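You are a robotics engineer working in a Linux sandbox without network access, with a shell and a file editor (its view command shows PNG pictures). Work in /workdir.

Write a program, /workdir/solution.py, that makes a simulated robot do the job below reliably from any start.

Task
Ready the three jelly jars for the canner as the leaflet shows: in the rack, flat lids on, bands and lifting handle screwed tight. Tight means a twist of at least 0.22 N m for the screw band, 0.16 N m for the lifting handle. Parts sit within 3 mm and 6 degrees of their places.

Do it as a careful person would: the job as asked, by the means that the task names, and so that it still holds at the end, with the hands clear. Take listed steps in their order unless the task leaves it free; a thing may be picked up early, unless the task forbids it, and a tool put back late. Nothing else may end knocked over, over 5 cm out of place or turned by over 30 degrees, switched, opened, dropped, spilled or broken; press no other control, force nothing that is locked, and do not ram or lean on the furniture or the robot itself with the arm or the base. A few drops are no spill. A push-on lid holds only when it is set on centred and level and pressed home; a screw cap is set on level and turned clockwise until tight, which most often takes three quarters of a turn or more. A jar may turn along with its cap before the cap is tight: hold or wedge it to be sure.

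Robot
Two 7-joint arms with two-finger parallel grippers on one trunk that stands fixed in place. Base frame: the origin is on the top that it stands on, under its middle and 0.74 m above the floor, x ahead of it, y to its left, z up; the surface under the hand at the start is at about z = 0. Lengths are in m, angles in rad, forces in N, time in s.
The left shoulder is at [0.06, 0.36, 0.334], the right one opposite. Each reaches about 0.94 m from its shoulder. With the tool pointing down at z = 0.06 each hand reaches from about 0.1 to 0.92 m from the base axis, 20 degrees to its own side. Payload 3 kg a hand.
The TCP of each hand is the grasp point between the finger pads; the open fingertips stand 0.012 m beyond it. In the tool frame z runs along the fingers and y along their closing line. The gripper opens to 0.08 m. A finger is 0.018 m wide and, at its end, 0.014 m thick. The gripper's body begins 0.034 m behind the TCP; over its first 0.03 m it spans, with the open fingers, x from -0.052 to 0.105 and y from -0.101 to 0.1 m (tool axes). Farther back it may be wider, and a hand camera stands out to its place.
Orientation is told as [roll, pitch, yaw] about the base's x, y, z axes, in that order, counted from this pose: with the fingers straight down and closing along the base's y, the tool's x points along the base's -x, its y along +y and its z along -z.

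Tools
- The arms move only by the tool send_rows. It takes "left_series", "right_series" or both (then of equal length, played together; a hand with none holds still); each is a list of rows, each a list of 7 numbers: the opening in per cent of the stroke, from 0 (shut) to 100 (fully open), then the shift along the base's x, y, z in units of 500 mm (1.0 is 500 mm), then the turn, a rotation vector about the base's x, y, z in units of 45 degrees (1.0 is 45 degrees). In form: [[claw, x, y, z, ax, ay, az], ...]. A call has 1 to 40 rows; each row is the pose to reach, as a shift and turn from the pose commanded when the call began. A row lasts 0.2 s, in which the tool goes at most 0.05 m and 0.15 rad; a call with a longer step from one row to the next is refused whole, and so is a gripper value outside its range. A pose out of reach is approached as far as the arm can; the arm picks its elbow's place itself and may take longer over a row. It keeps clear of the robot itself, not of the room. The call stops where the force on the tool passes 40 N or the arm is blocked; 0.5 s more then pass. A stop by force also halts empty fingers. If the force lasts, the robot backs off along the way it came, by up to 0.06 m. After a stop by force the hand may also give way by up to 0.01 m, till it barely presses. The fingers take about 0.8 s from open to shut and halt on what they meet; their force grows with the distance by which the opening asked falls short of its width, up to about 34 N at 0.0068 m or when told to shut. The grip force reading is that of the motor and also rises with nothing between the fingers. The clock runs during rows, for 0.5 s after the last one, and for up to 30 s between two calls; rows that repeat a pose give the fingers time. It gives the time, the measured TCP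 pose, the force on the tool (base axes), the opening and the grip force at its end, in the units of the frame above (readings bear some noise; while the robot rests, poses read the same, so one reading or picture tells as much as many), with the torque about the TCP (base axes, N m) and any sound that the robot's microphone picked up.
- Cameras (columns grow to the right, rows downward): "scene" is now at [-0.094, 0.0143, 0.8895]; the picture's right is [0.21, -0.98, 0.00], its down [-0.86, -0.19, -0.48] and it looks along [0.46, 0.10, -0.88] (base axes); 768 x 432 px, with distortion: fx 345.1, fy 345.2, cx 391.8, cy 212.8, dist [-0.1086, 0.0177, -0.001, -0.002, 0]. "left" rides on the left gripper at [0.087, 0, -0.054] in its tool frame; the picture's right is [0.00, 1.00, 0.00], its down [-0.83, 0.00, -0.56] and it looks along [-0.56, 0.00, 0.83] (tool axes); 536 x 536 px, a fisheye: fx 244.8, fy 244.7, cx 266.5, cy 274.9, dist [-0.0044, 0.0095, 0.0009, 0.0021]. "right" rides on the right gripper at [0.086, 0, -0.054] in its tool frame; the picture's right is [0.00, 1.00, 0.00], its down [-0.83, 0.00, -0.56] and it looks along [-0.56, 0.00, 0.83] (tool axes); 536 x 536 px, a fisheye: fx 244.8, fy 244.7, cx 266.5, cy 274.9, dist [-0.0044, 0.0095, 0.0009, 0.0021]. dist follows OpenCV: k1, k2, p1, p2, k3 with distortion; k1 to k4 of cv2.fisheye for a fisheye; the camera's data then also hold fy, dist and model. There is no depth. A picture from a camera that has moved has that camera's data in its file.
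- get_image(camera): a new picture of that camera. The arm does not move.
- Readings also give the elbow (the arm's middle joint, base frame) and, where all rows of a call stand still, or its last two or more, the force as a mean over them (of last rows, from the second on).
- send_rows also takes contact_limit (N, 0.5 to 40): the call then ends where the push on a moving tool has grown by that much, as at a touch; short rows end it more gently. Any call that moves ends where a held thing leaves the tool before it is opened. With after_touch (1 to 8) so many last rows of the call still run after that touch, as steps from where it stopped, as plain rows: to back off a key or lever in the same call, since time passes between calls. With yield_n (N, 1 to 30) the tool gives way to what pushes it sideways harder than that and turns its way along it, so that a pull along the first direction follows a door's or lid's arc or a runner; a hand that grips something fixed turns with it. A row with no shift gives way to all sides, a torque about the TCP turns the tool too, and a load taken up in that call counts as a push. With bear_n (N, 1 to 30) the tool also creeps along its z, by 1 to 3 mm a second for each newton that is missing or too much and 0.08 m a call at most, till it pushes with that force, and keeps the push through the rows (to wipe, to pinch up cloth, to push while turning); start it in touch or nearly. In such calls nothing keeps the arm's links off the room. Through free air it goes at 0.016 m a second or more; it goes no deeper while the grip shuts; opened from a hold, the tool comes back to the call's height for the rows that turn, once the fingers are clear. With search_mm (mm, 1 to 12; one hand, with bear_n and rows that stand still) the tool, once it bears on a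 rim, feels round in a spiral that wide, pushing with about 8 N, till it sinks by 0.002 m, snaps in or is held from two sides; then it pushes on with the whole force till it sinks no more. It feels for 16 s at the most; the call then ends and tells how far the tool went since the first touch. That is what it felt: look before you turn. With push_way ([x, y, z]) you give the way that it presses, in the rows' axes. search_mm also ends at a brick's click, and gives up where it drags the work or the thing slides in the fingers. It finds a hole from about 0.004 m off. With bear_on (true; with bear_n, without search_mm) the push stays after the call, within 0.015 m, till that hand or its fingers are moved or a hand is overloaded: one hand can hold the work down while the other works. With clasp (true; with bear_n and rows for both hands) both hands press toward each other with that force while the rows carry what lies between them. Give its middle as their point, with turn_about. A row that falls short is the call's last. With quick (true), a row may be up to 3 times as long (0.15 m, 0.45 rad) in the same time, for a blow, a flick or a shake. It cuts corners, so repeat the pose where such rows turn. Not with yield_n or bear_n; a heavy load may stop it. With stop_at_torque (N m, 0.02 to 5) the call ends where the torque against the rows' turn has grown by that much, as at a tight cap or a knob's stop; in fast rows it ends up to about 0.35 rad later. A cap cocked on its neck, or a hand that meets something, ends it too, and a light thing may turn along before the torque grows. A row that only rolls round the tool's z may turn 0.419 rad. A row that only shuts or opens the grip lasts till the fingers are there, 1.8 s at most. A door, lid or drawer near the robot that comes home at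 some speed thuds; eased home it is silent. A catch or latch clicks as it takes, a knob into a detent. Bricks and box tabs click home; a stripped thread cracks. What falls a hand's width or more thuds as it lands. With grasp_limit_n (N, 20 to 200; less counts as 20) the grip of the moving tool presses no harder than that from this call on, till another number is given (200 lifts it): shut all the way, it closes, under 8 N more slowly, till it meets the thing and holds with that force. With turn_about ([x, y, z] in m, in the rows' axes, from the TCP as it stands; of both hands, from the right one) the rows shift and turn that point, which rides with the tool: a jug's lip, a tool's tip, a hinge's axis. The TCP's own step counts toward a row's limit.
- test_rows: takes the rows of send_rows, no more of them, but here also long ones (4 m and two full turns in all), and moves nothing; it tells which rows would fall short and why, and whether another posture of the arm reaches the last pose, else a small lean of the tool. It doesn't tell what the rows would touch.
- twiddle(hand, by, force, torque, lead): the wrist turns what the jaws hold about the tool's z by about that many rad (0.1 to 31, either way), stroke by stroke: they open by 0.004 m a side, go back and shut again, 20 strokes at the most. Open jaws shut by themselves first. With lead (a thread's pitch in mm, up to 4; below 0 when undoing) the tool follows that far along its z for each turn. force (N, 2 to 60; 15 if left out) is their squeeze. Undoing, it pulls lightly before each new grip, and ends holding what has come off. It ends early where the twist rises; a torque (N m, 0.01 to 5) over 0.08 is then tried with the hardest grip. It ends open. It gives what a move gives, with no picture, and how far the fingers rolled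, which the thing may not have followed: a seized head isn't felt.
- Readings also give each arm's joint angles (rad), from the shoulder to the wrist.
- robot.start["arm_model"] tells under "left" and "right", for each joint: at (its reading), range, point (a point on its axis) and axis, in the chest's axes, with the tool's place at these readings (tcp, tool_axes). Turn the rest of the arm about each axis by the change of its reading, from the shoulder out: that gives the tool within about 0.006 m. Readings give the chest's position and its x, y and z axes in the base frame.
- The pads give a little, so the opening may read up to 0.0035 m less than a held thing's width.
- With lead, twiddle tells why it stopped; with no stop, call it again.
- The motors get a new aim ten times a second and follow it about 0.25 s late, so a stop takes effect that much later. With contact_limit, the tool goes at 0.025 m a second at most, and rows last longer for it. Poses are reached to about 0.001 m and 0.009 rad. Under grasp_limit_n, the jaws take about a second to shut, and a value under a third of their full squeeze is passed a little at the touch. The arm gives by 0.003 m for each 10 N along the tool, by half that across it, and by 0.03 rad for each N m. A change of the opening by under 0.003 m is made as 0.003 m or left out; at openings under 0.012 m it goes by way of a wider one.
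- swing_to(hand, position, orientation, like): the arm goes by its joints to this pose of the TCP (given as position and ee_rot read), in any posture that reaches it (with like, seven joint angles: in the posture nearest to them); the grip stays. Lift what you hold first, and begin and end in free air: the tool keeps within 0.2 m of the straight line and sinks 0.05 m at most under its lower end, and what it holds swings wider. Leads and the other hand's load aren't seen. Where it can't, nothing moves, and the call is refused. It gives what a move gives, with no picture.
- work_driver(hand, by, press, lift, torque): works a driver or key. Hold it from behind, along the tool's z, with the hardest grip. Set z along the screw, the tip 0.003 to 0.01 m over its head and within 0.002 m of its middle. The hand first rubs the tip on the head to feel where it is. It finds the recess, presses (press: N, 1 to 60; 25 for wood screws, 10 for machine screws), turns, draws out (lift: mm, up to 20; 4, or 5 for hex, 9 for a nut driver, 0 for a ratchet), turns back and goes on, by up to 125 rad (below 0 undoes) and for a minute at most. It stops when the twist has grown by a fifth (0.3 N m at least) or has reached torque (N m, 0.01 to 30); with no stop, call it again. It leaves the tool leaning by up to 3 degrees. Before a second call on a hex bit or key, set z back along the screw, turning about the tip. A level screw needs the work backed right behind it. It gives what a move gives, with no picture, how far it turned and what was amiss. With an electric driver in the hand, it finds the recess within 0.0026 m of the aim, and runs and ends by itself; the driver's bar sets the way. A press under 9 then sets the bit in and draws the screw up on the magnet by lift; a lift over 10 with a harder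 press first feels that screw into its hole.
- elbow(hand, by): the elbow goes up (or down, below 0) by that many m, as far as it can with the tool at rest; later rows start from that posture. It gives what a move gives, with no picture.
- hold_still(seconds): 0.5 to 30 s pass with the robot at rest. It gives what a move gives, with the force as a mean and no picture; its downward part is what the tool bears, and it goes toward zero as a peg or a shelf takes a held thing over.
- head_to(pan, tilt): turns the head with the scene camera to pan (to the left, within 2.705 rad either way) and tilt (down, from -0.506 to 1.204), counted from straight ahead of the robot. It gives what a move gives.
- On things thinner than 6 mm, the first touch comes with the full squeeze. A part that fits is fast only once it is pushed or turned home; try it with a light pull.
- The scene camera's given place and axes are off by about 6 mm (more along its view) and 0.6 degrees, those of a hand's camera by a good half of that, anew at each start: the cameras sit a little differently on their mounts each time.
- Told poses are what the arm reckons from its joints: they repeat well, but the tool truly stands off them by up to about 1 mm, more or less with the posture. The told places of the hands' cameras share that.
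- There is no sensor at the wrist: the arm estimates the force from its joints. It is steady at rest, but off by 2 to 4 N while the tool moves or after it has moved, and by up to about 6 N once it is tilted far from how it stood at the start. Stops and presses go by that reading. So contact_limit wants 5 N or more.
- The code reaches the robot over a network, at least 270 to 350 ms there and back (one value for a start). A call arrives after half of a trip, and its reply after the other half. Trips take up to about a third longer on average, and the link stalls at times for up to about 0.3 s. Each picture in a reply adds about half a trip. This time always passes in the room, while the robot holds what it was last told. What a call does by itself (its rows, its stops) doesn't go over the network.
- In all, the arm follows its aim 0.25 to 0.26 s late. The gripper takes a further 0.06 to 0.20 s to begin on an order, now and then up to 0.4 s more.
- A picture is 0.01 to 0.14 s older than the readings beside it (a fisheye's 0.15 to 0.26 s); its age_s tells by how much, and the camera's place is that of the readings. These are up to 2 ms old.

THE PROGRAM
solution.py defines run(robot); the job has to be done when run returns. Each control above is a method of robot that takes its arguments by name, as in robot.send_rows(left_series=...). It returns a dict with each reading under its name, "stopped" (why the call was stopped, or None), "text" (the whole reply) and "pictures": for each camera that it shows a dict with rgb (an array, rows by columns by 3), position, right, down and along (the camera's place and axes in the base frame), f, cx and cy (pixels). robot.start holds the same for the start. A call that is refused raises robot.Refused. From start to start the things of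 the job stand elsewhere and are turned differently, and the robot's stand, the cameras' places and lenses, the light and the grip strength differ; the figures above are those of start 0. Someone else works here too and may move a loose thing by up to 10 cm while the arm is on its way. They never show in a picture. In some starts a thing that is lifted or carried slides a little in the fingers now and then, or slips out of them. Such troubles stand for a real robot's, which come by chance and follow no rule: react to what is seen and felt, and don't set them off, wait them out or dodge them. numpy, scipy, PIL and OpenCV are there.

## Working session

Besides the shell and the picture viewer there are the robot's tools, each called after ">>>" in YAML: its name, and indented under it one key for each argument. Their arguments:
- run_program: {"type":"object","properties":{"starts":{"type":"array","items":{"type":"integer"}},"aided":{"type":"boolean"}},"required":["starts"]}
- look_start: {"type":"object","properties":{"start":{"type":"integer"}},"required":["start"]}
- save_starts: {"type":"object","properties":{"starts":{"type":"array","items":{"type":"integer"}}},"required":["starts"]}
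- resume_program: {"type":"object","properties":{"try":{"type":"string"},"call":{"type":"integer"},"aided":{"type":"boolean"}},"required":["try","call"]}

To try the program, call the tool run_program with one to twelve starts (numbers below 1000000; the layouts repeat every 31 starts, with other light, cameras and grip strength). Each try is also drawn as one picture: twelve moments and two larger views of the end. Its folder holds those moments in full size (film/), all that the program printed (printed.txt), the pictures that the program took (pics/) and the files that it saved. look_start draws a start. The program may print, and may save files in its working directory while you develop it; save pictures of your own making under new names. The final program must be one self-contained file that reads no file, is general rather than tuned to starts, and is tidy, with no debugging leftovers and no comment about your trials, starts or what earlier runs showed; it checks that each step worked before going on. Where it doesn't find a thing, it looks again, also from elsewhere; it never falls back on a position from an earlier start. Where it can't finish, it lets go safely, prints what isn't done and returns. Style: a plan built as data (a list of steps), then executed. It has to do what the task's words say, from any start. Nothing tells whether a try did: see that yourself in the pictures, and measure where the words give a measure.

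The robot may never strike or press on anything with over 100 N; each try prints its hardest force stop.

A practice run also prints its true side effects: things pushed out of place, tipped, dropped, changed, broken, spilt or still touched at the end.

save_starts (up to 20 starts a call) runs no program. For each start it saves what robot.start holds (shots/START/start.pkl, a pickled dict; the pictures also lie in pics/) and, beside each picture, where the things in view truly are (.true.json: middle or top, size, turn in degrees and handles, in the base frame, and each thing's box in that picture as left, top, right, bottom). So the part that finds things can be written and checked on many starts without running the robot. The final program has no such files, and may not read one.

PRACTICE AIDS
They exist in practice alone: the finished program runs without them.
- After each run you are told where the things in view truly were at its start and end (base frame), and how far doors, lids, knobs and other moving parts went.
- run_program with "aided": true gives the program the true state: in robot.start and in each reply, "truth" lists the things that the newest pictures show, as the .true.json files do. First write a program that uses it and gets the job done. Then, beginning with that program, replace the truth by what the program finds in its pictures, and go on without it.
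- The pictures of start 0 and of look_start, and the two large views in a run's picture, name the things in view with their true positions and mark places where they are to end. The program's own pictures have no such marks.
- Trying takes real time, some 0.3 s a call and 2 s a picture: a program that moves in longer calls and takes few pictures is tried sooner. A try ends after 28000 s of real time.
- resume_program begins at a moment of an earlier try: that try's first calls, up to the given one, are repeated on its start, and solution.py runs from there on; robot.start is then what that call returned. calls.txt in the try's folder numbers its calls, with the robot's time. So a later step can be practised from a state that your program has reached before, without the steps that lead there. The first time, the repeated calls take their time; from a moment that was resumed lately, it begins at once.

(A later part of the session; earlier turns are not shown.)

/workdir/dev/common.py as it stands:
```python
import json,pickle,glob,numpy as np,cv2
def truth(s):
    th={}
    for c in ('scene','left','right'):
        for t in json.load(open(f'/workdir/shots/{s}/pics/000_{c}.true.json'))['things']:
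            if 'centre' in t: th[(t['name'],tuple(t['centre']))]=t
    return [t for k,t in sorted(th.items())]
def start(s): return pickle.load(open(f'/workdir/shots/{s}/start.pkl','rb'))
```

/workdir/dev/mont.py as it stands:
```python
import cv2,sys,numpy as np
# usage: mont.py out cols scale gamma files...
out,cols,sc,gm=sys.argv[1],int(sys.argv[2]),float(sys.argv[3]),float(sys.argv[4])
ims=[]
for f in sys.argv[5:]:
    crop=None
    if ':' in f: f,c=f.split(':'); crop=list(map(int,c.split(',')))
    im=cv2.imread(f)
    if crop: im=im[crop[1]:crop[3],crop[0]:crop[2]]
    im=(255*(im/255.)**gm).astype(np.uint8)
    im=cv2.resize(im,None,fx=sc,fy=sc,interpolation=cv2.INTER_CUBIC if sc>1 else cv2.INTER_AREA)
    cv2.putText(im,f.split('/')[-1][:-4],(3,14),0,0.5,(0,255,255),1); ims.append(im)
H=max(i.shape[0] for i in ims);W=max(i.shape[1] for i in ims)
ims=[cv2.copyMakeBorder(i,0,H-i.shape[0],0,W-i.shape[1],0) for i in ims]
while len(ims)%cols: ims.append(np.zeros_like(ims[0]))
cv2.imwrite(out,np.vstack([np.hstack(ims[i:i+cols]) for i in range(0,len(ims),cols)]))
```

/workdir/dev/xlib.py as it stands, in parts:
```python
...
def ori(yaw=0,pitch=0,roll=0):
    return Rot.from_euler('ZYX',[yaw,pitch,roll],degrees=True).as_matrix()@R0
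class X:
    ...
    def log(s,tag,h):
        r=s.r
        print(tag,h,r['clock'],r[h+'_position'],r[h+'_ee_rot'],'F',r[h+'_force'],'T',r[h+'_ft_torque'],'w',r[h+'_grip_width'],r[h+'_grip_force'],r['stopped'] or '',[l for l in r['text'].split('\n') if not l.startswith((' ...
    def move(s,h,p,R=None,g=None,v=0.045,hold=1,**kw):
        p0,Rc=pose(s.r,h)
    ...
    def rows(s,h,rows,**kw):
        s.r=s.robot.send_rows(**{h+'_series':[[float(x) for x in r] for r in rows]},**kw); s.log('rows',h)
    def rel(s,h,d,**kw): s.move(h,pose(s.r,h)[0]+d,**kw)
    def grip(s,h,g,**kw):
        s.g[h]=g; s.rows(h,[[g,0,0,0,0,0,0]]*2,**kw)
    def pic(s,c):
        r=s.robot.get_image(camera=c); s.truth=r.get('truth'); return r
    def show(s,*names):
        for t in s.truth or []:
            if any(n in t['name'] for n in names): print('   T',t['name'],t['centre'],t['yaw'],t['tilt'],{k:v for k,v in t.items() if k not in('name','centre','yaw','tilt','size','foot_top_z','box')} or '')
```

```bash
cd /workdir; P=runs/004_start0/pics; ls $P | grep png | tr '\n' ' '; python3 dev/mont.py dev/a.png 3 1 0.7 $(ls $P/*_right.png | tail -n +2) $P/016_left.png
```

```text
000_left.png 000_right.png 000_scene.png 005_right.png 007_right.png 013_left.png 015_left.png 020_left.png 022_left.png 025_left.png 029_right.png 039_left.png 042_left.png 044_left.png 048_right.png 050_right.png [ WARN:0@0.083] global loadsave.cpp:275 findDecoder imread_('runs/004_start0/pics/016_left.png'): can't open/read file: check file path/integrity
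Traceback (most recent call last):
  File "/workdir/dev/mont.py", line 10, in <module>
    im=(255*(im/255.)**gm).astype(np.uint8)
             ~~^~~~~
TypeError: unsupported operand type(s) for /: 'NoneType' and 'float'
```

```bash
cd /workdir; P=runs/004_start0/pics; python3 dev/mont.py dev/a.png 3 1 0.7 $P/005_right.png $P/007_right.png $P/029_right.png $P/050_right.png $P/025_left.png $P/044_left.png
```

```text
(no output)
```

View /workdir/dev/a.png

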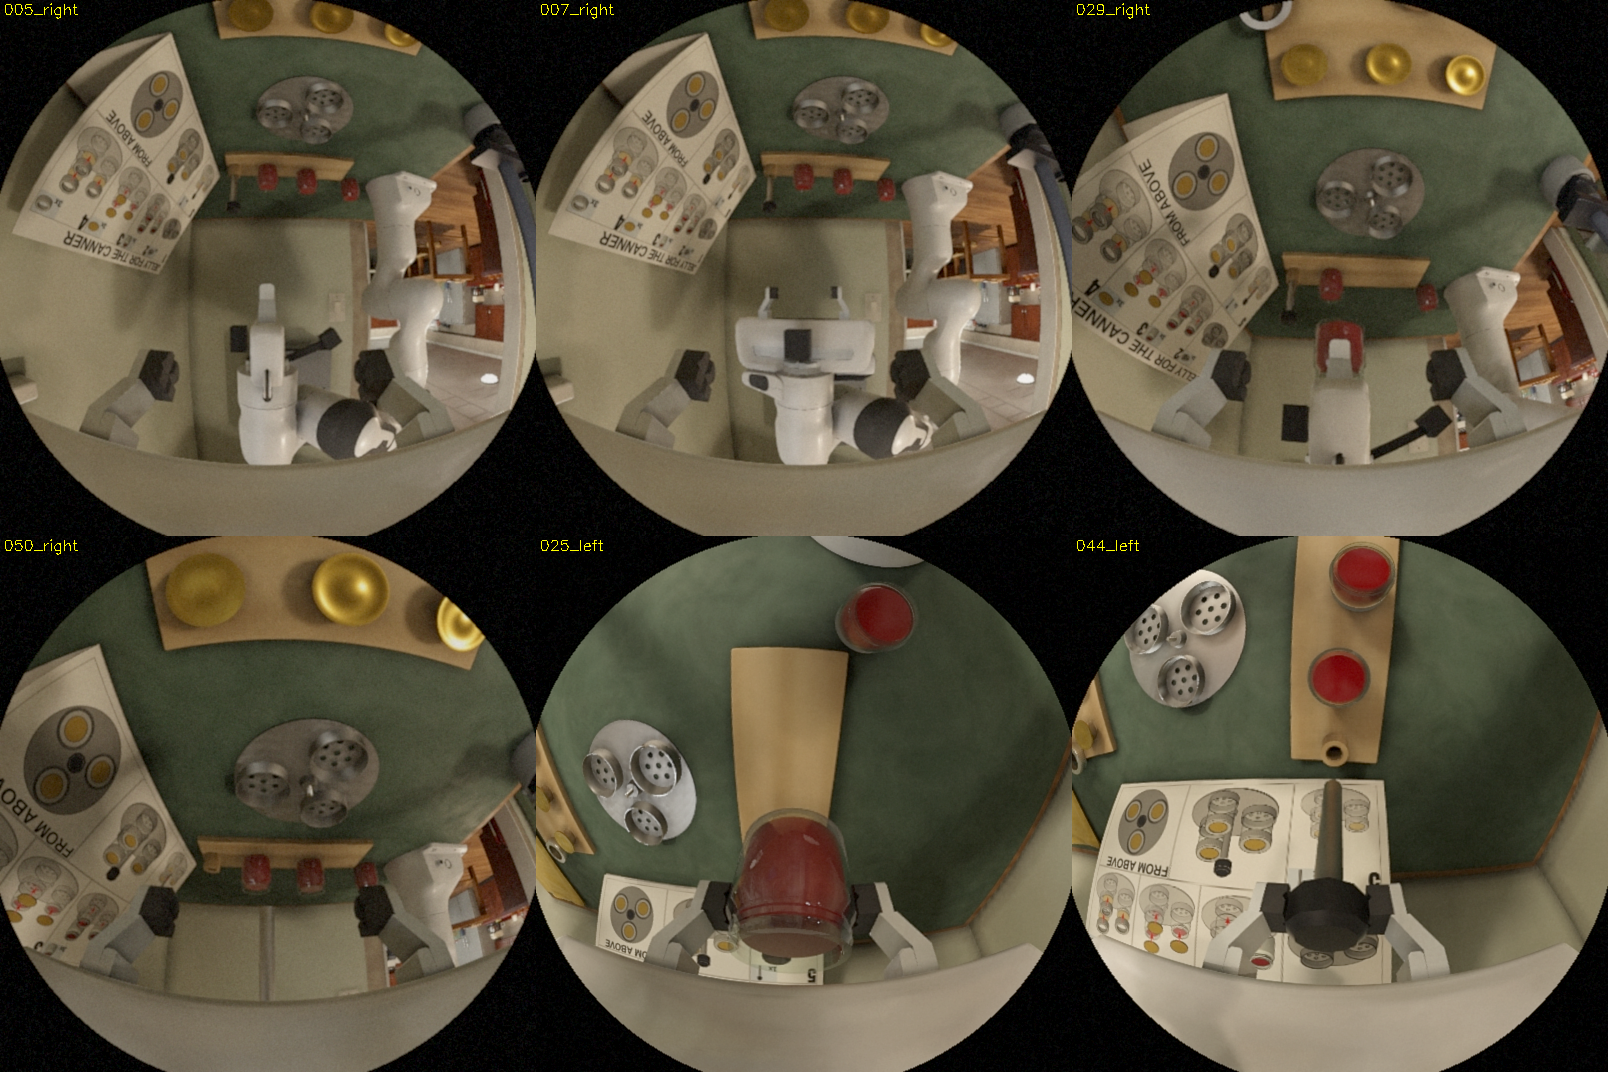

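```bash
cd /workdir; cat >> dev/common.py <<'E'
class Cam:
    def __init__(s,d,rgb=None):
        s.p=np.array(d['position'],float); s.R=np.array([d['right'],d['down'],d['along']],float).T
        u,_,vt=np.linalg.svd(s.R); s.R=u@vt
        s.f=np.array([d['f'],d['fy']]); s.c=np.array([d['cx'],d['cy']]); s.k=np.array(d['dist'],float); s.fish=d['model']=='fisheye'
        s.rgb=d.get('rgb') if rgb is None else rgb
    def proj(s,P):
        q=(np.asarray(P,float)-s.p)@s.R
        if s.fish:
            r=np.hypot(q[...,0],q[...,1])+1e-12; t=np.arctan2(r,q[...,2]); t2=t*t
            td=t*(1+t2*(s.k[0]+t2*(s.k[1]+t2*(s.k[2]+t2*s.k[3]))))
            return q[...,:2]*(td/r)[...,None]*s.f+s.c
        x=q[...,0]/q[...,2];y=q[...,1]/q[...,2];r2=x*x+y*y;k=s.k
        m=1+r2*(k[0]+r2*(k[1]+r2*k[4]))
        return np.stack([x*m+2*k[2]*x*y+k[3]*(r2+2*x*x),y*m+k[2]*(r2+2*y*y)+2*k[3]*x*y],-1)*s.f+s.c
def load(f):
    f=f[:-4] if f.endswith('.png') else f
    return Cam(json.load(open(f+'.json')),cv2.imread(f+'.png')[...,::-1].copy())
def ortho(cam,o,u,v,w,h,res,grid=0.01,gm=0.7):
    o,u,v=map(np.array,(o,u,v))
    a=(np.arange(int(w/res))+.5)*res-w/2; b=(np.arange(int(h/res))+.5)*res-h/2
    P=o+a[None,:,None]*u-b[:,None,None]*v
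    uv=cam.proj(P).astype(np.float32)
    im=cv2.remap(cam.rgb[...,::-1],uv[...,0],uv[...,1],cv2.INTER_CUBIC)
    im=(255*(im/255.)**gm).astype(np.uint8)
    if grid:
        for i in range(-50,51):
            for j in range(-50,51):
                x=int((i*grid+w/2)/res);y=int((h/2-j*grid)/res)
                cv2.circle(im,(x,y),2 if i==0 or j==0 else 1,(0,255,255) if (i,j)!=(0,0) else (255,0,255),-1)
    return im
E
cd dev; python3 - <<'E'
from common import *
P='../runs/003_start0/pics/';Q='../runs/004_start0/pics/'
c=load(P+'006_left')
a=ortho(c,[0.352,0.09,0.004],[0,-1,0],[1,0,0],0.2,0.2,0.00028)
b=ortho(c,[0.352,0.09,0.026],[0,-1,0],[1,0,0],0.2,0.2,0.00028)
c=load(Q+'029_right')
d=ortho(c,[0.40,0.11,0.25],[1,0,0],[0,0,1],0.2,0.2,0.00028)
c=load(Q+'048_right')
e=ortho(c,[0.40,0.11,0.22],[1,0,0],[0,0,1],0.2,0.2,0.00028)
cv2.imwrite('a.png',np.vstack([np.hstack([a,b]),np.hstack([d,e])]))
E
```

```text
(no output)
```

View /workdir/dev/a.png

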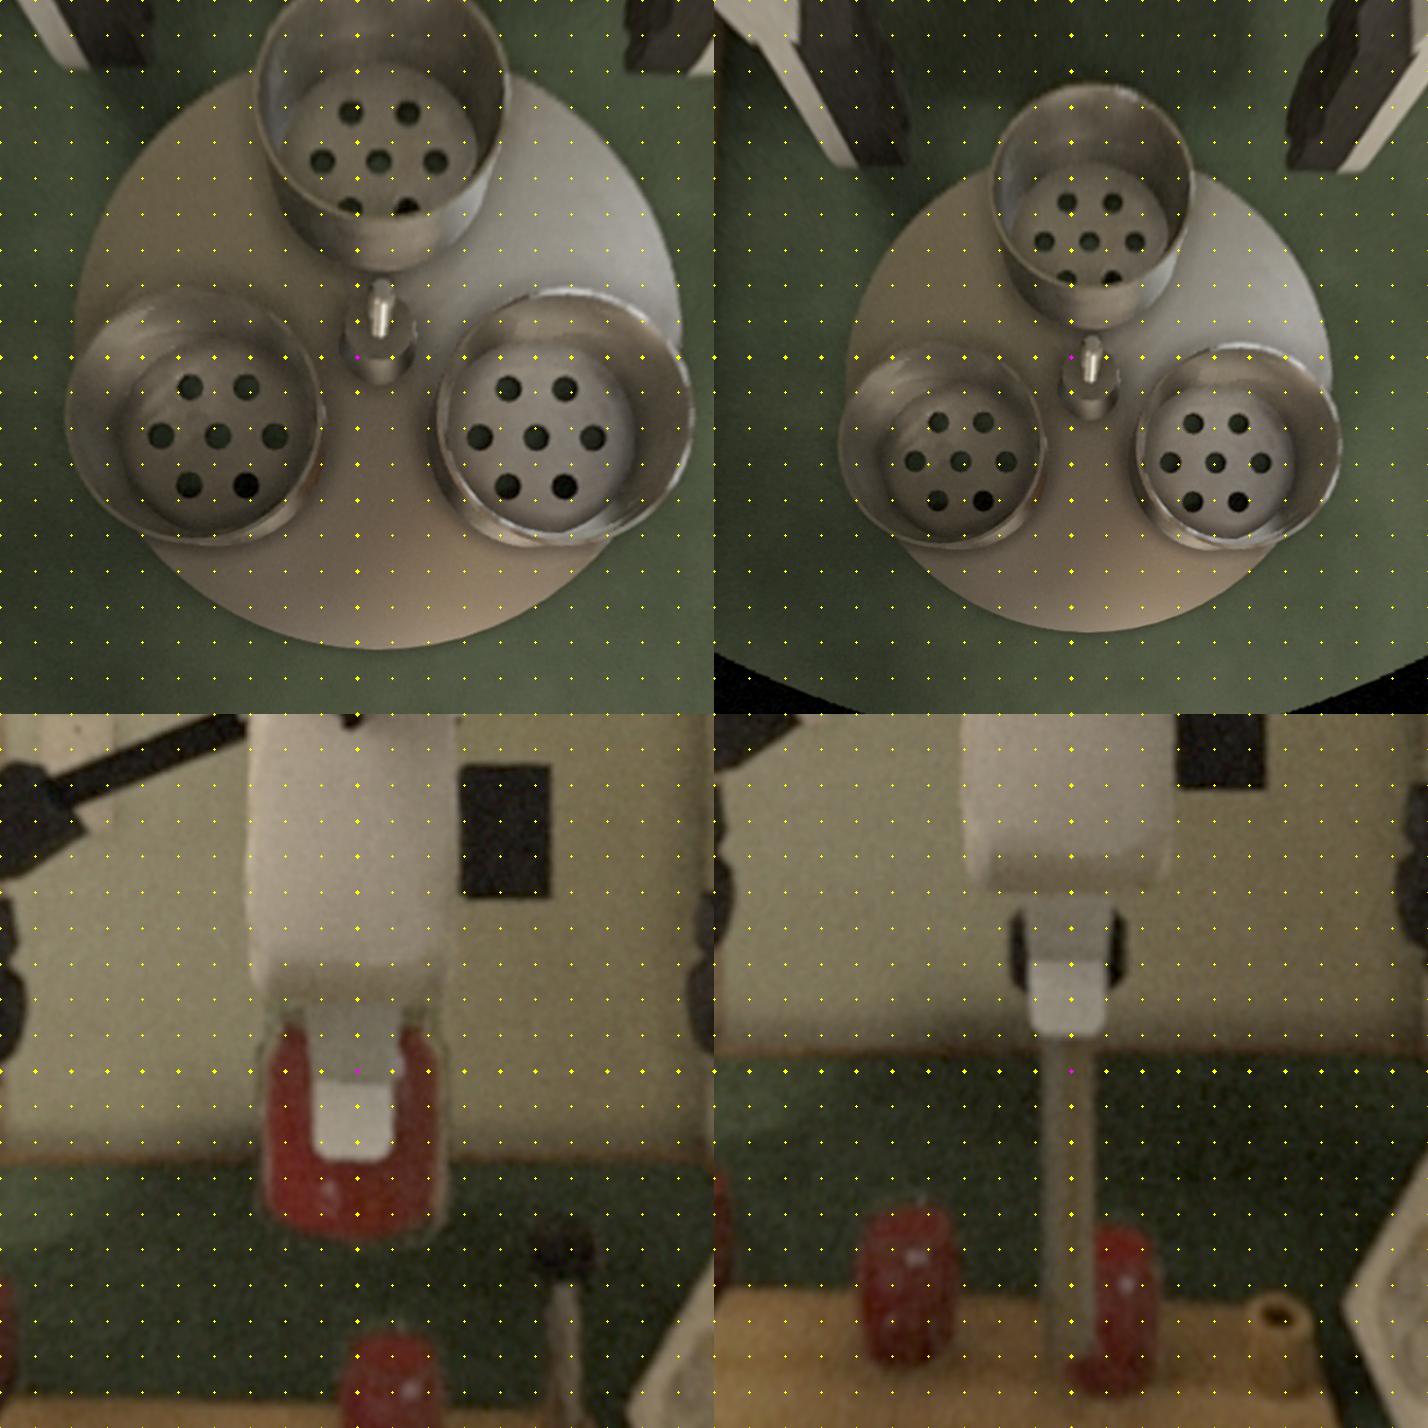

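```bash
cd /workdir; cat >> dev/xlib.py <<'E'
def quiet():
    sys.stdout=open('log.txt','w',buffering=1)
E
cat > solution.py <<'E'
import sys; sys.path.insert(0,'/workdir/dev')
from xlib import *
def run(robot):
    quiet()
    x=X(robot)
    C=[np.array([0.352+0.052*np.cos(a),0.09+0.052*np.sin(a),0]) for a in np.radians([0,-120,120])]
    Z=np.array([0,0,1.])
    x.move('left',[0.42,0.11,0.32],ori())
    for j,c in (([0.419,0.275,0],C[0]),([0.323,0.295,0],C[1])):
        j=np.array(j)
        x.move('left',j+Z*0.16,ori()); x.move('left',j+Z*0.055,ori()); x.grip('left',0)
        x.move('left',j+Z*0.14,ori()); x.move('left',c+Z*0.14,ori()); x.move('left',c+Z*0.08,ori());x.move('left',c+Z*0.078,ori()); x.pic('left')
        x.move('left',c+Z*0.04,ori(),contact_limit=8); x.grip('left',85); x.rel('left',Z*0.05); x.pic('left'); x.show('jelly','rack'); x.rel('left',Z*0.05)
    x.move('left',[0.40,0.36,0.3],ori())
    for j,c in (([0.436,-0.114,0],C[0]),([0.348,-0.116,0],C[1])):
        j=np.array(j)
        x.move('right',j+Z*0.16,ori(),g=85); x.move('right',j+Z*0.034,ori()); x.grip('right',0); x.pic('right')
        x.move('right',j+Z*0.12,ori()); x.pic('right'); x.show('lid'); x.move('right',c+Z*0.12,ori()); x.move('right',c+Z*0.085,ori());x.move('right',c+Z*0.083,ori()); x.pic('right')
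        x.move('right',c+Z*0.06,ori(),contact_limit=6); x.pic('right'); x.show('jelly','flat'); x.grip('right',85); x.rel('right',Z*0.05); x.pic('right'); x.show('jelly','flat'); x.rel('right',Z*0.05)
    for j,c in (([0.473,-0.187,0],C[0]),):
        j=np.array(j)
        x.move('right',j+Z*0.16,ori(),g=95); x.move('right',j+Z*0.027,ori()); x.grip('right',0); x.pic('right')
        x.move('right',j+Z*0.12,ori()); x.pic('right'); x.show('band'); x.move('right',c+Z*0.12,ori()); x.move('right',c+Z*0.09,ori());x.move('right',c+Z*0.088,ori()); x.pic('right')
        x.move('right',c+Z*0.05,ori(),contact_limit=6); x.pic('right'); x.show('jelly','flat','band')
        for k in range(6):
            x.r=robot.twiddle(hand='right',by=1.5,force=20,torque=0.3,lead=3); x.log('tw','right'); x.pic('right'); x.show('jelly','flat','band','rack')
E
```

```text
(no output)
```

>>> run_program:
  starts: [0]
  aided: true

```text
start 0: the program ran to its end; ended at 203 s after 84 calls; force stops 0; side effects: none; picture: runs/005_start0/film.png
truly, at the start (base frame, m): canning rack middle [0.352, 0.09, 0.013], turned -90.0 degrees; currant jelly jar middle [0.192, 0.352, 0.031], turned -110.0 degrees; flat lid middle [0.26, -0.117, 0.029], turned -89.0 degrees; currant jelly jar middle [0.323, 0.295, 0.043], turned -170.0 degrees; flat lid middle [0.348, -0.116, 0.029], turned -89.0 degrees; currant jelly jar middle [0.419, 0.275, 0.043], turned -93.0 degrees; flat lid middle [0.436, -0.114, 0.029], turned -89.0 degrees; lifting handle middle [0.497, 0.271, 0.072], turned -93.0 degrees; screw band middle [0.224, -0.202, 0.02], turned -104.0 degrees; screw band middle [0.321, -0.21, 0.02], turned 9.0 degrees; screw band middle [0.473, -0.187, 0.02], turned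 169.0 degrees; yellow t-shirt middle [0.537, -0.385, 0.006], its own corners (two of the hem, then the upper outer ends) [[0.371, -0.509, 0.002], [0.703, -0.509, 0.002], [0.605, -0.406, 0.005], [0.468, -0.401, 0.005]], the middle of its top edge [0.537, -0.485, 0.006], 51% lying open; canning leaflet middle [0.638, 0.119, 0.133], turned -91.0 degrees; lid board middle [0.349, -0.159, 0.014], turned -89.0 degrees; jar board middle [0.367, 0.278, 0.02], turned -93.0 degrees
truly, at the end (base frame, m): canning rack middle [0.352, 0.089, 0.013], turned -90.0 degrees; flat lid middle [0.26, -0.117, 0.029], turned -89.0 degrees; currant jelly jar middle [0.326, 0.044, 0.034], turned -170.0 degrees; flat lid middle [0.326, 0.043, 0.065], turned -88.0 degrees; currant jelly jar middle [0.404, 0.088, 0.034], turned 113.0 degrees; flat lid middle [0.403, 0.088, 0.065], turned 118.0 degrees; lifting handle middle [0.497, 0.271, 0.072], turned -93.0 degrees; screw band middle [0.224, -0.202, 0.02], turned -104.0 degrees; screw band middle [0.321, -0.21, 0.02], turned 9.0 degrees; screw band middle [0.404, 0.088, 0.068], turned 12.0 degrees; jar board middle [0.367, 0.278, 0.02], turned -93.0 degrees; canning leaflet middle [0.638, 0.119, 0.133], turned -91.0 degrees; lid board middle [0.349, -0.159, 0.014], turned -89.0 degrees
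```

```bash
cd /workdir; D=$(ls -d runs/* | tail -1); cat $D/log.txt | grep -v "lid board" | cut -c1-420 | sed 's/currant jelly //' | awk '/^move/ && !/stop|touch|contact/ {next} {print}' | head -120
```

```text
rows left 7.6 [0.4191, 0.2747, 0.055] [0.0, 0.004, -0.001] F [1.2, 2.5, -0.8] T [-0.2, -0.09, 0.06] w 0.0532 33.5  
move left 16.8 [0.4041, 0.0896, 0.0462] [0.0, 0.002, 0.002] F [0.1, 1.0, -1.2] T [-0.1, -0.25, -0.01] w 0.0532 33.9 stopped in row 2 (left hand): the force on the tool changed by as much as was asked; the commanded pose now lies on the row's line, as far along as the tool got ["stopped in row 2 (left hand): the force on the tool changed by as much as was asked; the commanded pose now lies on the row's line, as far al
rows left 18.2 [0.4042, 0.0896, 0.0464] [0.0, 0.002, 0.002] F [0.7, 1.0, 1.2] T [-0.17, -0.2, -0.04] w 0.0683 0.0  
   T canning rack [0.352, 0.09, 0.013] -90.0 0 
   T jar [0.192, 0.352, 0.031] -110.0 0 
   T jar [0.323, 0.295, 0.043] -170.0 0 
   T jar [0.404, 0.09, 0.034] -93.0 0 
rows left 28.4 [0.3229, 0.2947, 0.0556] [-0.004, 0.0, 0.0] F [0.0, 0.9, -0.4] T [-0.14, -0.28, -0.01] w 0.0528 33.9  
move left 38.0 [0.327, 0.0446, 0.0465] [-0.006, 0.0, 0.007] F [-0.7, 1.6, 0.3] T [-0.32, -0.24, -0.18] w 0.0528 34.2 stopped in row 2 (left hand): the force on the tool changed by as much as was asked; the commanded pose now lies on the row's line, as far along as the tool got ["stopped in row 2 (left hand): the force on the tool changed by as much as was asked; the commanded pose now lies on the row's line, as far a
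rows left 39.4 [0.327, 0.0446, 0.0465] [-0.006, 0.0, 0.007] F [-0.7, 1.6, 2.1] T [-0.3, -0.23, -0.17] w 0.0679 0.0  
   T canning rack [0.352, 0.09, 0.013] -90.0 0 
   T jar [0.192, 0.352, 0.031] -110.0 0 
   T jar [0.327, 0.044, 0.034] -169.0 0 
   T jar [0.404, 0.09, 0.034] -93.0 0 
rows right 51.4 [0.4365, -0.1136, 0.0346] [0.0, 0.0, 0.0] F [-1.2, -0.3, 1.5] T [0.04, -0.22, 0.14] w 0.0476 33.7  
   T flat lid [0.26, -0.117, 0.029] -89.0 0 
   T flat lid [0.348, -0.116, 0.029] -89.0 0 
   T flat lid [0.435, -0.114, 0.115] -89.0 0 
move right 60.2 [0.4045, 0.0905, 0.0768] [0.0, 0.0, 0.0] F [0.1, -1.8, 1.3] T [0.18, 0.06, -0.09] w 0.0476 34.0 stopped in row 1 (right hand): the force on the tool changed by as much as was asked; the commanded pose now lies on the row's line, as far along as the tool got ["stopped in row 1 (right hand): the force on the tool changed by as much as was asked; the commanded pose now lies on the row's line, as far alon
   T jar [0.192, 0.352, 0.031] -110.0 0 
   T flat lid [0.26, -0.117, 0.029] -89.0 0 
   T jar [0.327, 0.044, 0.034] -169.0 0 
   T flat lid [0.348, -0.116, 0.029] -89.0 0 
   T jar [0.404, 0.09, 0.034] -93.0 0 
   T flat lid [0.404, 0.091, 0.072] -89.0 0 
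rows right 62.1 [0.4047, 0.0907, 0.0769] [0.0, 0.0, 0.0] F [0.1, -1.8, 1.5] T [0.17, 0.07, -0.09] w 0.0686 0.0  
   T jar [0.192, 0.352, 0.031] -110.0 0 
   T flat lid [0.26, -0.117, 0.029] -89.0 0 
   T jar [0.327, 0.044, 0.034] -169.0 0 
   T flat lid [0.348, -0.116, 0.029] -89.0 0 
   T jar [0.404, 0.09, 0.034] -93.0 0 
   T flat lid [0.404, 0.091, 0.065] -89.0 0 
rows right 71.3 [0.3478, -0.1165, 0.0341] [0.0, 0.0, 0.0] F [-1.1, -0.3, 1.3] T [0.21, -0.09, 0.14] w 0.0465 33.5  
   T flat lid [0.26, -0.117, 0.029] -89.0 0 
   T flat lid [0.348, -0.115, 0.115] -89.0 0 
   T flat lid [0.404, 0.091, 0.065] -89.0 0 
move right 80.0 [0.3265, 0.0458, 0.0771] [0.0, 0.0, 0.0] F [-0.8, -0.6, 3.3] T [0.31, -0.09, -0.17] w 0.0465 34.3 stopped in row 1 (right hand): the force on the tool changed by as much as was asked; the commanded pose now lies on the row's line, as far along as the tool got ["stopped in row 1 (right hand): the force on the tool changed by as much as was asked; the commanded pose now lies on the row's line, as far al
   T jar [0.192, 0.352, 0.031] -110.0 0 
   T flat lid [0.26, -0.117, 0.029] -89.0 0 
   T jar [0.327, 0.044, 0.034] -170.0 0 
   T flat lid [0.327, 0.046, 0.072] -89.0 0 
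   T jar [0.404, 0.09, 0.034] -93.0 0 
   T flat lid [0.404, 0.091, 0.065] -89.0 0 
rows right 81.9 [0.3265, 0.0457, 0.077] [0.0, 0.0, 0.0] F [-0.5, -0.6, 1.9] T [0.33, -0.08, -0.16] w 0.0686 0.1  
   T jar [0.192, 0.352, 0.031] -110.0 0 
   T flat lid [0.26, -0.117, 0.029] -89.0 0 
   T jar [0.327, 0.044, 0.034] -169.0 0 
   T flat lid [0.327, 0.047, 0.066] -89.0 3 
   T jar [0.404, 0.09, 0.034] -93.0 0 
   T flat lid [0.404, 0.091, 0.065] -89.0 0 
rows right 91.4 [0.4726, -0.1869, 0.0269] [0.0, -0.005, 0.0] F [-0.5, 0.4, 1.7] T [0.05, -0.09, 0.1] w 0.0546 33.8  
   T screw band [0.224, -0.202, 0.02] -104.0 0 
   T screw band [0.321, -0.21, 0.02] 9.0 0 
   T screw band [0.473, -0.187, 0.113] 169.0 0 
move right 101.1 [0.4041, 0.0898, 0.0752] [0.0, -0.004, 0.0] F [-1.3, 0.9, 0.7] T [0.09, -0.18, 0.02] w 0.0546 34.0 stopped in row 1 (right hand): the force on the tool changed by as much as was asked; the commanded pose now lies on the row's line, as far along as the tool got ["stopped in row 1 (right hand): the force on the tool changed by as much as was asked; the commanded pose now lies on the row's line, as far 
   T jar [0.192, 0.352, 0.031] -110.0 0 
   T flat lid [0.26, -0.117, 0.029] -89.0 0 
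   T jar [0.327, 0.044, 0.034] -169.0 0 
   T flat lid [0.327, 0.047, 0.066] -89.0 3 
   T jar [0.404, 0.09, 0.034] -93.0 0 
   T flat lid [0.404, 0.09, 0.065] -89.0 0 
   T screw band [0.224, -0.202, 0.02] -104.0 0 
   T screw band [0.321, -0.21, 0.02] 9.0 0 
   T screw band [0.404, 0.09, 0.068] 169.0 0 
tw right 115.4 [0.4038, 0.0897, 0.0754] [0.002, -0.005, -0.452] F [-0.5, -1.0, 1.2] T [0.04, -0.08, -0.03] w 0.0693 0.1  ['fingers rolled: 1.501', 'strokes: 2']
   T canning rack [0.352, 0.09, 0.013] -90.0 0 
   T jar [0.192, 0.352, 0.031] -110.0 0 
   T flat lid [0.26, -0.117, 0.029] -89.0 0 
   T jar [0.327, 0.044, 0.034] -169.0 0 
   T flat lid [0.327, 0.047, 0.066] -89.0 3 
   T jar [0.404, 0.09, 0.034] -179.0 0 
   T flat lid [0.404, 0.09, 0.065] -174.0 0 
   T screw band [0.224, -0.202, 0.02] -104.0 0 
   T screw band [0.321, -0.21, 0.02] 9.0 0 
   T screw band [0.404, 0.09, 0.068] 83.0 0 
tw right 130.6 [0.4033, 0.0901, 0.0751] [0.003, -0.002, -0.906] F [-0.2, -0.7, 1.6] T [0.16, -0.12, -0.07] w 0.0703 0.1  ['fingers rolled: 1.501', 'strokes: 2']
   T canning rack [0.352, 0.09, 0.013] -90.0 0 
   T jar [0.192, 0.352, 0.031] -110.0 0 
   T flat lid [0.26, -0.117, 0.029] -89.0 0 
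   T jar [0.327, 0.044, 0.034] -169.0 0 
   T flat lid [0.327, 0.047, 0.066] -89.0 3 
   T jar [0.404, 0.09, 0.034] 95.0 0 
   T flat lid [0.404, 0.09, 0.065] 100.0 0 
   T screw band [0.224, -0.202, 0.02] -104.0 0 
   T screw band [0.321, -0.21, 0.02] 9.0 0 
   T screw band [0.404, 0.09, 0.068] -3.0 0 
tw right 145.2 [0.4031, 0.0899, 0.0751] [0.004, -0.002, -1.36] F [-0.5, 0.3, 1.6] T [0.24, -0.12, -0.11] w 0.0707 0.0  ['fingers rolled: 1.501', 'strokes: 2']
   T canning rack [0.352, 0.09, 0.013] -90.0 0 
   T jar [0.192, 0.352, 0.031] -110.0 0 
   T flat lid [0.26, -0.117, 0.029] -89.0 0 
   T jar [0.327, 0.044, 0.034] -169.0 0 
   T flat lid [0.327, 0.047, 0.066] -89.0 3 
   T jar [0.403, 0.089, 0.034] 10.0 0 
   T flat lid [0.403, 0.089, 0.065] 14.0 0 
   T screw band [0.224, -0.202, 0.02] -104.0 0 
   T screw band [0.321, -0.21, 0.02] 9.0 0 
   T screw band [0.403, 0.089, 0.068] -89.0 0 
tw right 166.1 [0.4035, 0.0896, 0.0746] [0.005, -0.009, -0.771] F [-0.3, -1.3, 1.6] T [0.16, -0.07, -0.09] w 0.0693 0.0  ['fingers rolled: 1.501', 'strokes: 2']
   T canning rack [0.352, 0.09, 0.013] -90.0 0 
   T jar [0.192, 0.352, 0.031] -110.0 0 
   T flat lid [0.26, -0.117, 0.029] -89.0 0 
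   T jar [0.327, 0.044, 0.034] -169.0 0 
   T flat lid [0.327, 0.044, 0.065] -88.0 0 
   T jar [0.403, 0.09, 0.034] -76.0 0 
   T flat lid [0.402, 0.09, 0.065] -72.0 0 
   T screw band [0.224, -0.202, 0.02] -104.0 0 
   T screw band [0.321, -0.21, 0.02] 9.0 0 
   T screw band [0.403, 0.09, 0.068] -175.0 0 
tw right 180.6 [0.4033, 0.0873, 0.0745] [0.0, -0.007, -1.229] F [-0.8, 0.0, 0.2] T [0.23, -0.05, -0.11] w 0.0707 0.1  ['fingers rolled: 1.501', 'strokes: 2']
   T canning rack [0.352, 0.09, 0.013] -90.0 0 
   T jar [0.192, 0.352, 0.031] -110.0 0 
   T flat lid [0.26, -0.117, 0.029] -89.0 0 
   T jar [0.326, 0.044, 0.034] -170.0 0 
   T flat lid [0.326, 0.043, 0.065] -88.0 0 
   T jar [0.404, 0.088, 0.034] -163.0 0 
   T flat lid [0.404, 0.089, 0.065] -158.0 0 
   T screw band [0.224, -0.202, 0.02] -104.0 0 
   T screw band [0.321, -0.21, 0.02] 9.0 0 
   T screw band [0.404, 0.088, 0.068] 98.0 0 
tw right 202.0 [0.4036, 0.0874, 0.0754] [-0.007, -0.007, -0.63] F [-0.7, -0.7, 1.0] T [0.09, -0.06, -0.19] w 0.0693 0.0  ['fingers rolled: 1.501', 'strokes: 2']
```

```bash
cd /workdir; tail -22 runs/005_start0/calls.txt | head -12; python3 - <<'E'
import re
s=open('/workdir/dev/xlib.py').read()
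s=s.replace("""r['stopped'] or '',[l for l in r['text'].split('\\n') if not l.startswith(('left','right','chest','head','clock'))] or '')""","""[l[:110] for l in r['text'].split('\\n') if not l.startswith(('left','right','chest','head','clock'))] or '')""")
s+='''
def near(x,c,r=0.03):
    print('   T',' | '.join('%s %s y%d t%d'%(t['name'].split()[-1],t['centre'],t['yaw'],t['tilt']) for t in x.truth if 'yaw' in t and (np.hypot(t['centre'][0]-c[0],t['centre'][1]-c[1])<r or 'rack' in t['name'])))
'''
open('/workdir/dev/xlib.py','w').write(s)
E
cat > solution.py <<'E'
import sys; sys.path.insert(0,'/workdir/dev')
from xlib import *
def run(robot):
    quiet()
    x=X(robot); x.g['right']=0
    c=[0.404,0.09]
    x.log('s','right'); print(x.r['text'])
    x.rows('right',[[0,0,0,0,0,0,0]]*10,bear_n=25); x.pic('right'); near(x,c)
    for k in range(7):
        x.rows('right',[[0,0,0,0,0,0,-(i+1)*0.1] for i in range(5)]+[[0,0,0,0,0,0,-0.5]],bear_n=25); x.pic('right'); near(x,c)
    for j in range(3):
        x.grip('right',90); x.rows('right',[[90,0,0,0,0,0,(i+1)*0.5] for i in range(7)]); x.grip('right',0)
        x.rows('right',[[0,0,0,0,0,0,0]]*5,bear_n=25); x.pic('right'); near(x,c)
        for k in range(7):
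            x.rows('right',[[0,0,0,0,0,0,-(i+1)*0.1] for i in range(5)]+[[0,0,0,0,0,0,-0.5]],bear_n=25); x.pic('right'); near(x,c)
E
```

```text
63 91.4 s send_rows
64 91.8 s get_image
65 93.6 s send_rows
66 93.9 s get_image
67 96.5 s send_rows
68 97.7 s send_rows
69 98.9 s send_rows
70 99.2 s get_image
71 101.1 s send_rows
72 101.5 s get_image
73 115.4 s twiddle
74 115.7 s get_image
```

>>> resume_program:
  try: "005_start0"
  call: 71
  aided: true

```text
start 0: the program ran to its end; ended at 200 s after 73 calls; force stops 0; side effects: cj jar3 is still touched; picture: runs/006_start0/film.png
truly, at the start (base frame, m): canning rack middle [0.352, 0.09, 0.013], turned -90.0 degrees; currant jelly jar middle [0.192, 0.352, 0.031], turned -110.0 degrees; flat lid middle [0.26, -0.117, 0.029], turned -89.0 degrees; currant jelly jar middle [0.323, 0.295, 0.043], turned -170.0 degrees; flat lid middle [0.348, -0.116, 0.029], turned -89.0 degrees; currant jelly jar middle [0.419, 0.275, 0.043], turned -93.0 degrees; flat lid middle [0.436, -0.114, 0.029], turned -89.0 degrees; lifting handle middle [0.497, 0.271, 0.072], turned -93.0 degrees; screw band middle [0.224, -0.202, 0.02], turned -104.0 degrees; screw band middle [0.321, -0.21, 0.02], turned 9.0 degrees; screw band middle [0.473, -0.187, 0.02], turned 169.0 degrees; yellow t-shirt middle [0.537, -0.385, 0.006], its own corners (two of the hem, then the upper outer ends) [[0.371, -0.509, 0.002], [0.703, -0.509, 0.002], [0.605, -0.406, 0.005], [0.468, -0.401, 0.005]], the middle of its top edge [0.537, -0.485, 0.006], 51% lying open; canning leaflet middle [0.638, 0.119, 0.133], turned -91.0 degrees; lid board middle [0.349, -0.159, 0.014], turned -89.0 degrees; jar board middle [0.367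, 0.278, 0.02], turned -93.0 degrees
truly, at the end (base frame, m): canning rack middle [0.353, 0.091, 0.013], turned -90.0 degrees; flat lid middle [0.26, -0.117, 0.029], turned -89.0 degrees; currant jelly jar middle [0.328, 0.045, 0.034], turned -170.0 degrees; flat lid middle [0.328, 0.045, 0.065], turned -88.0 degrees; currant jelly jar middle [0.406, 0.091, 0.034], turned -50.0 degrees; flat lid middle [0.407, 0.091, 0.065], turned -45.0 degrees; lifting handle middle [0.497, 0.271, 0.072], turned -93.0 degrees; screw band middle [0.224, -0.202, 0.02], turned -104.0 degrees; screw band middle [0.321, -0.21, 0.02], turned 9.0 degrees; screw band middle [0.406, 0.091, 0.064], turned -50.0 degrees; jar board middle [0.367, 0.278, 0.02], turned -93.0 degrees; canning leaflet middle [0.638, 0.119, 0.133], turned -91.0 degrees; lid board middle [0.349, -0.159, 0.014], turned -89.0 degrees
```

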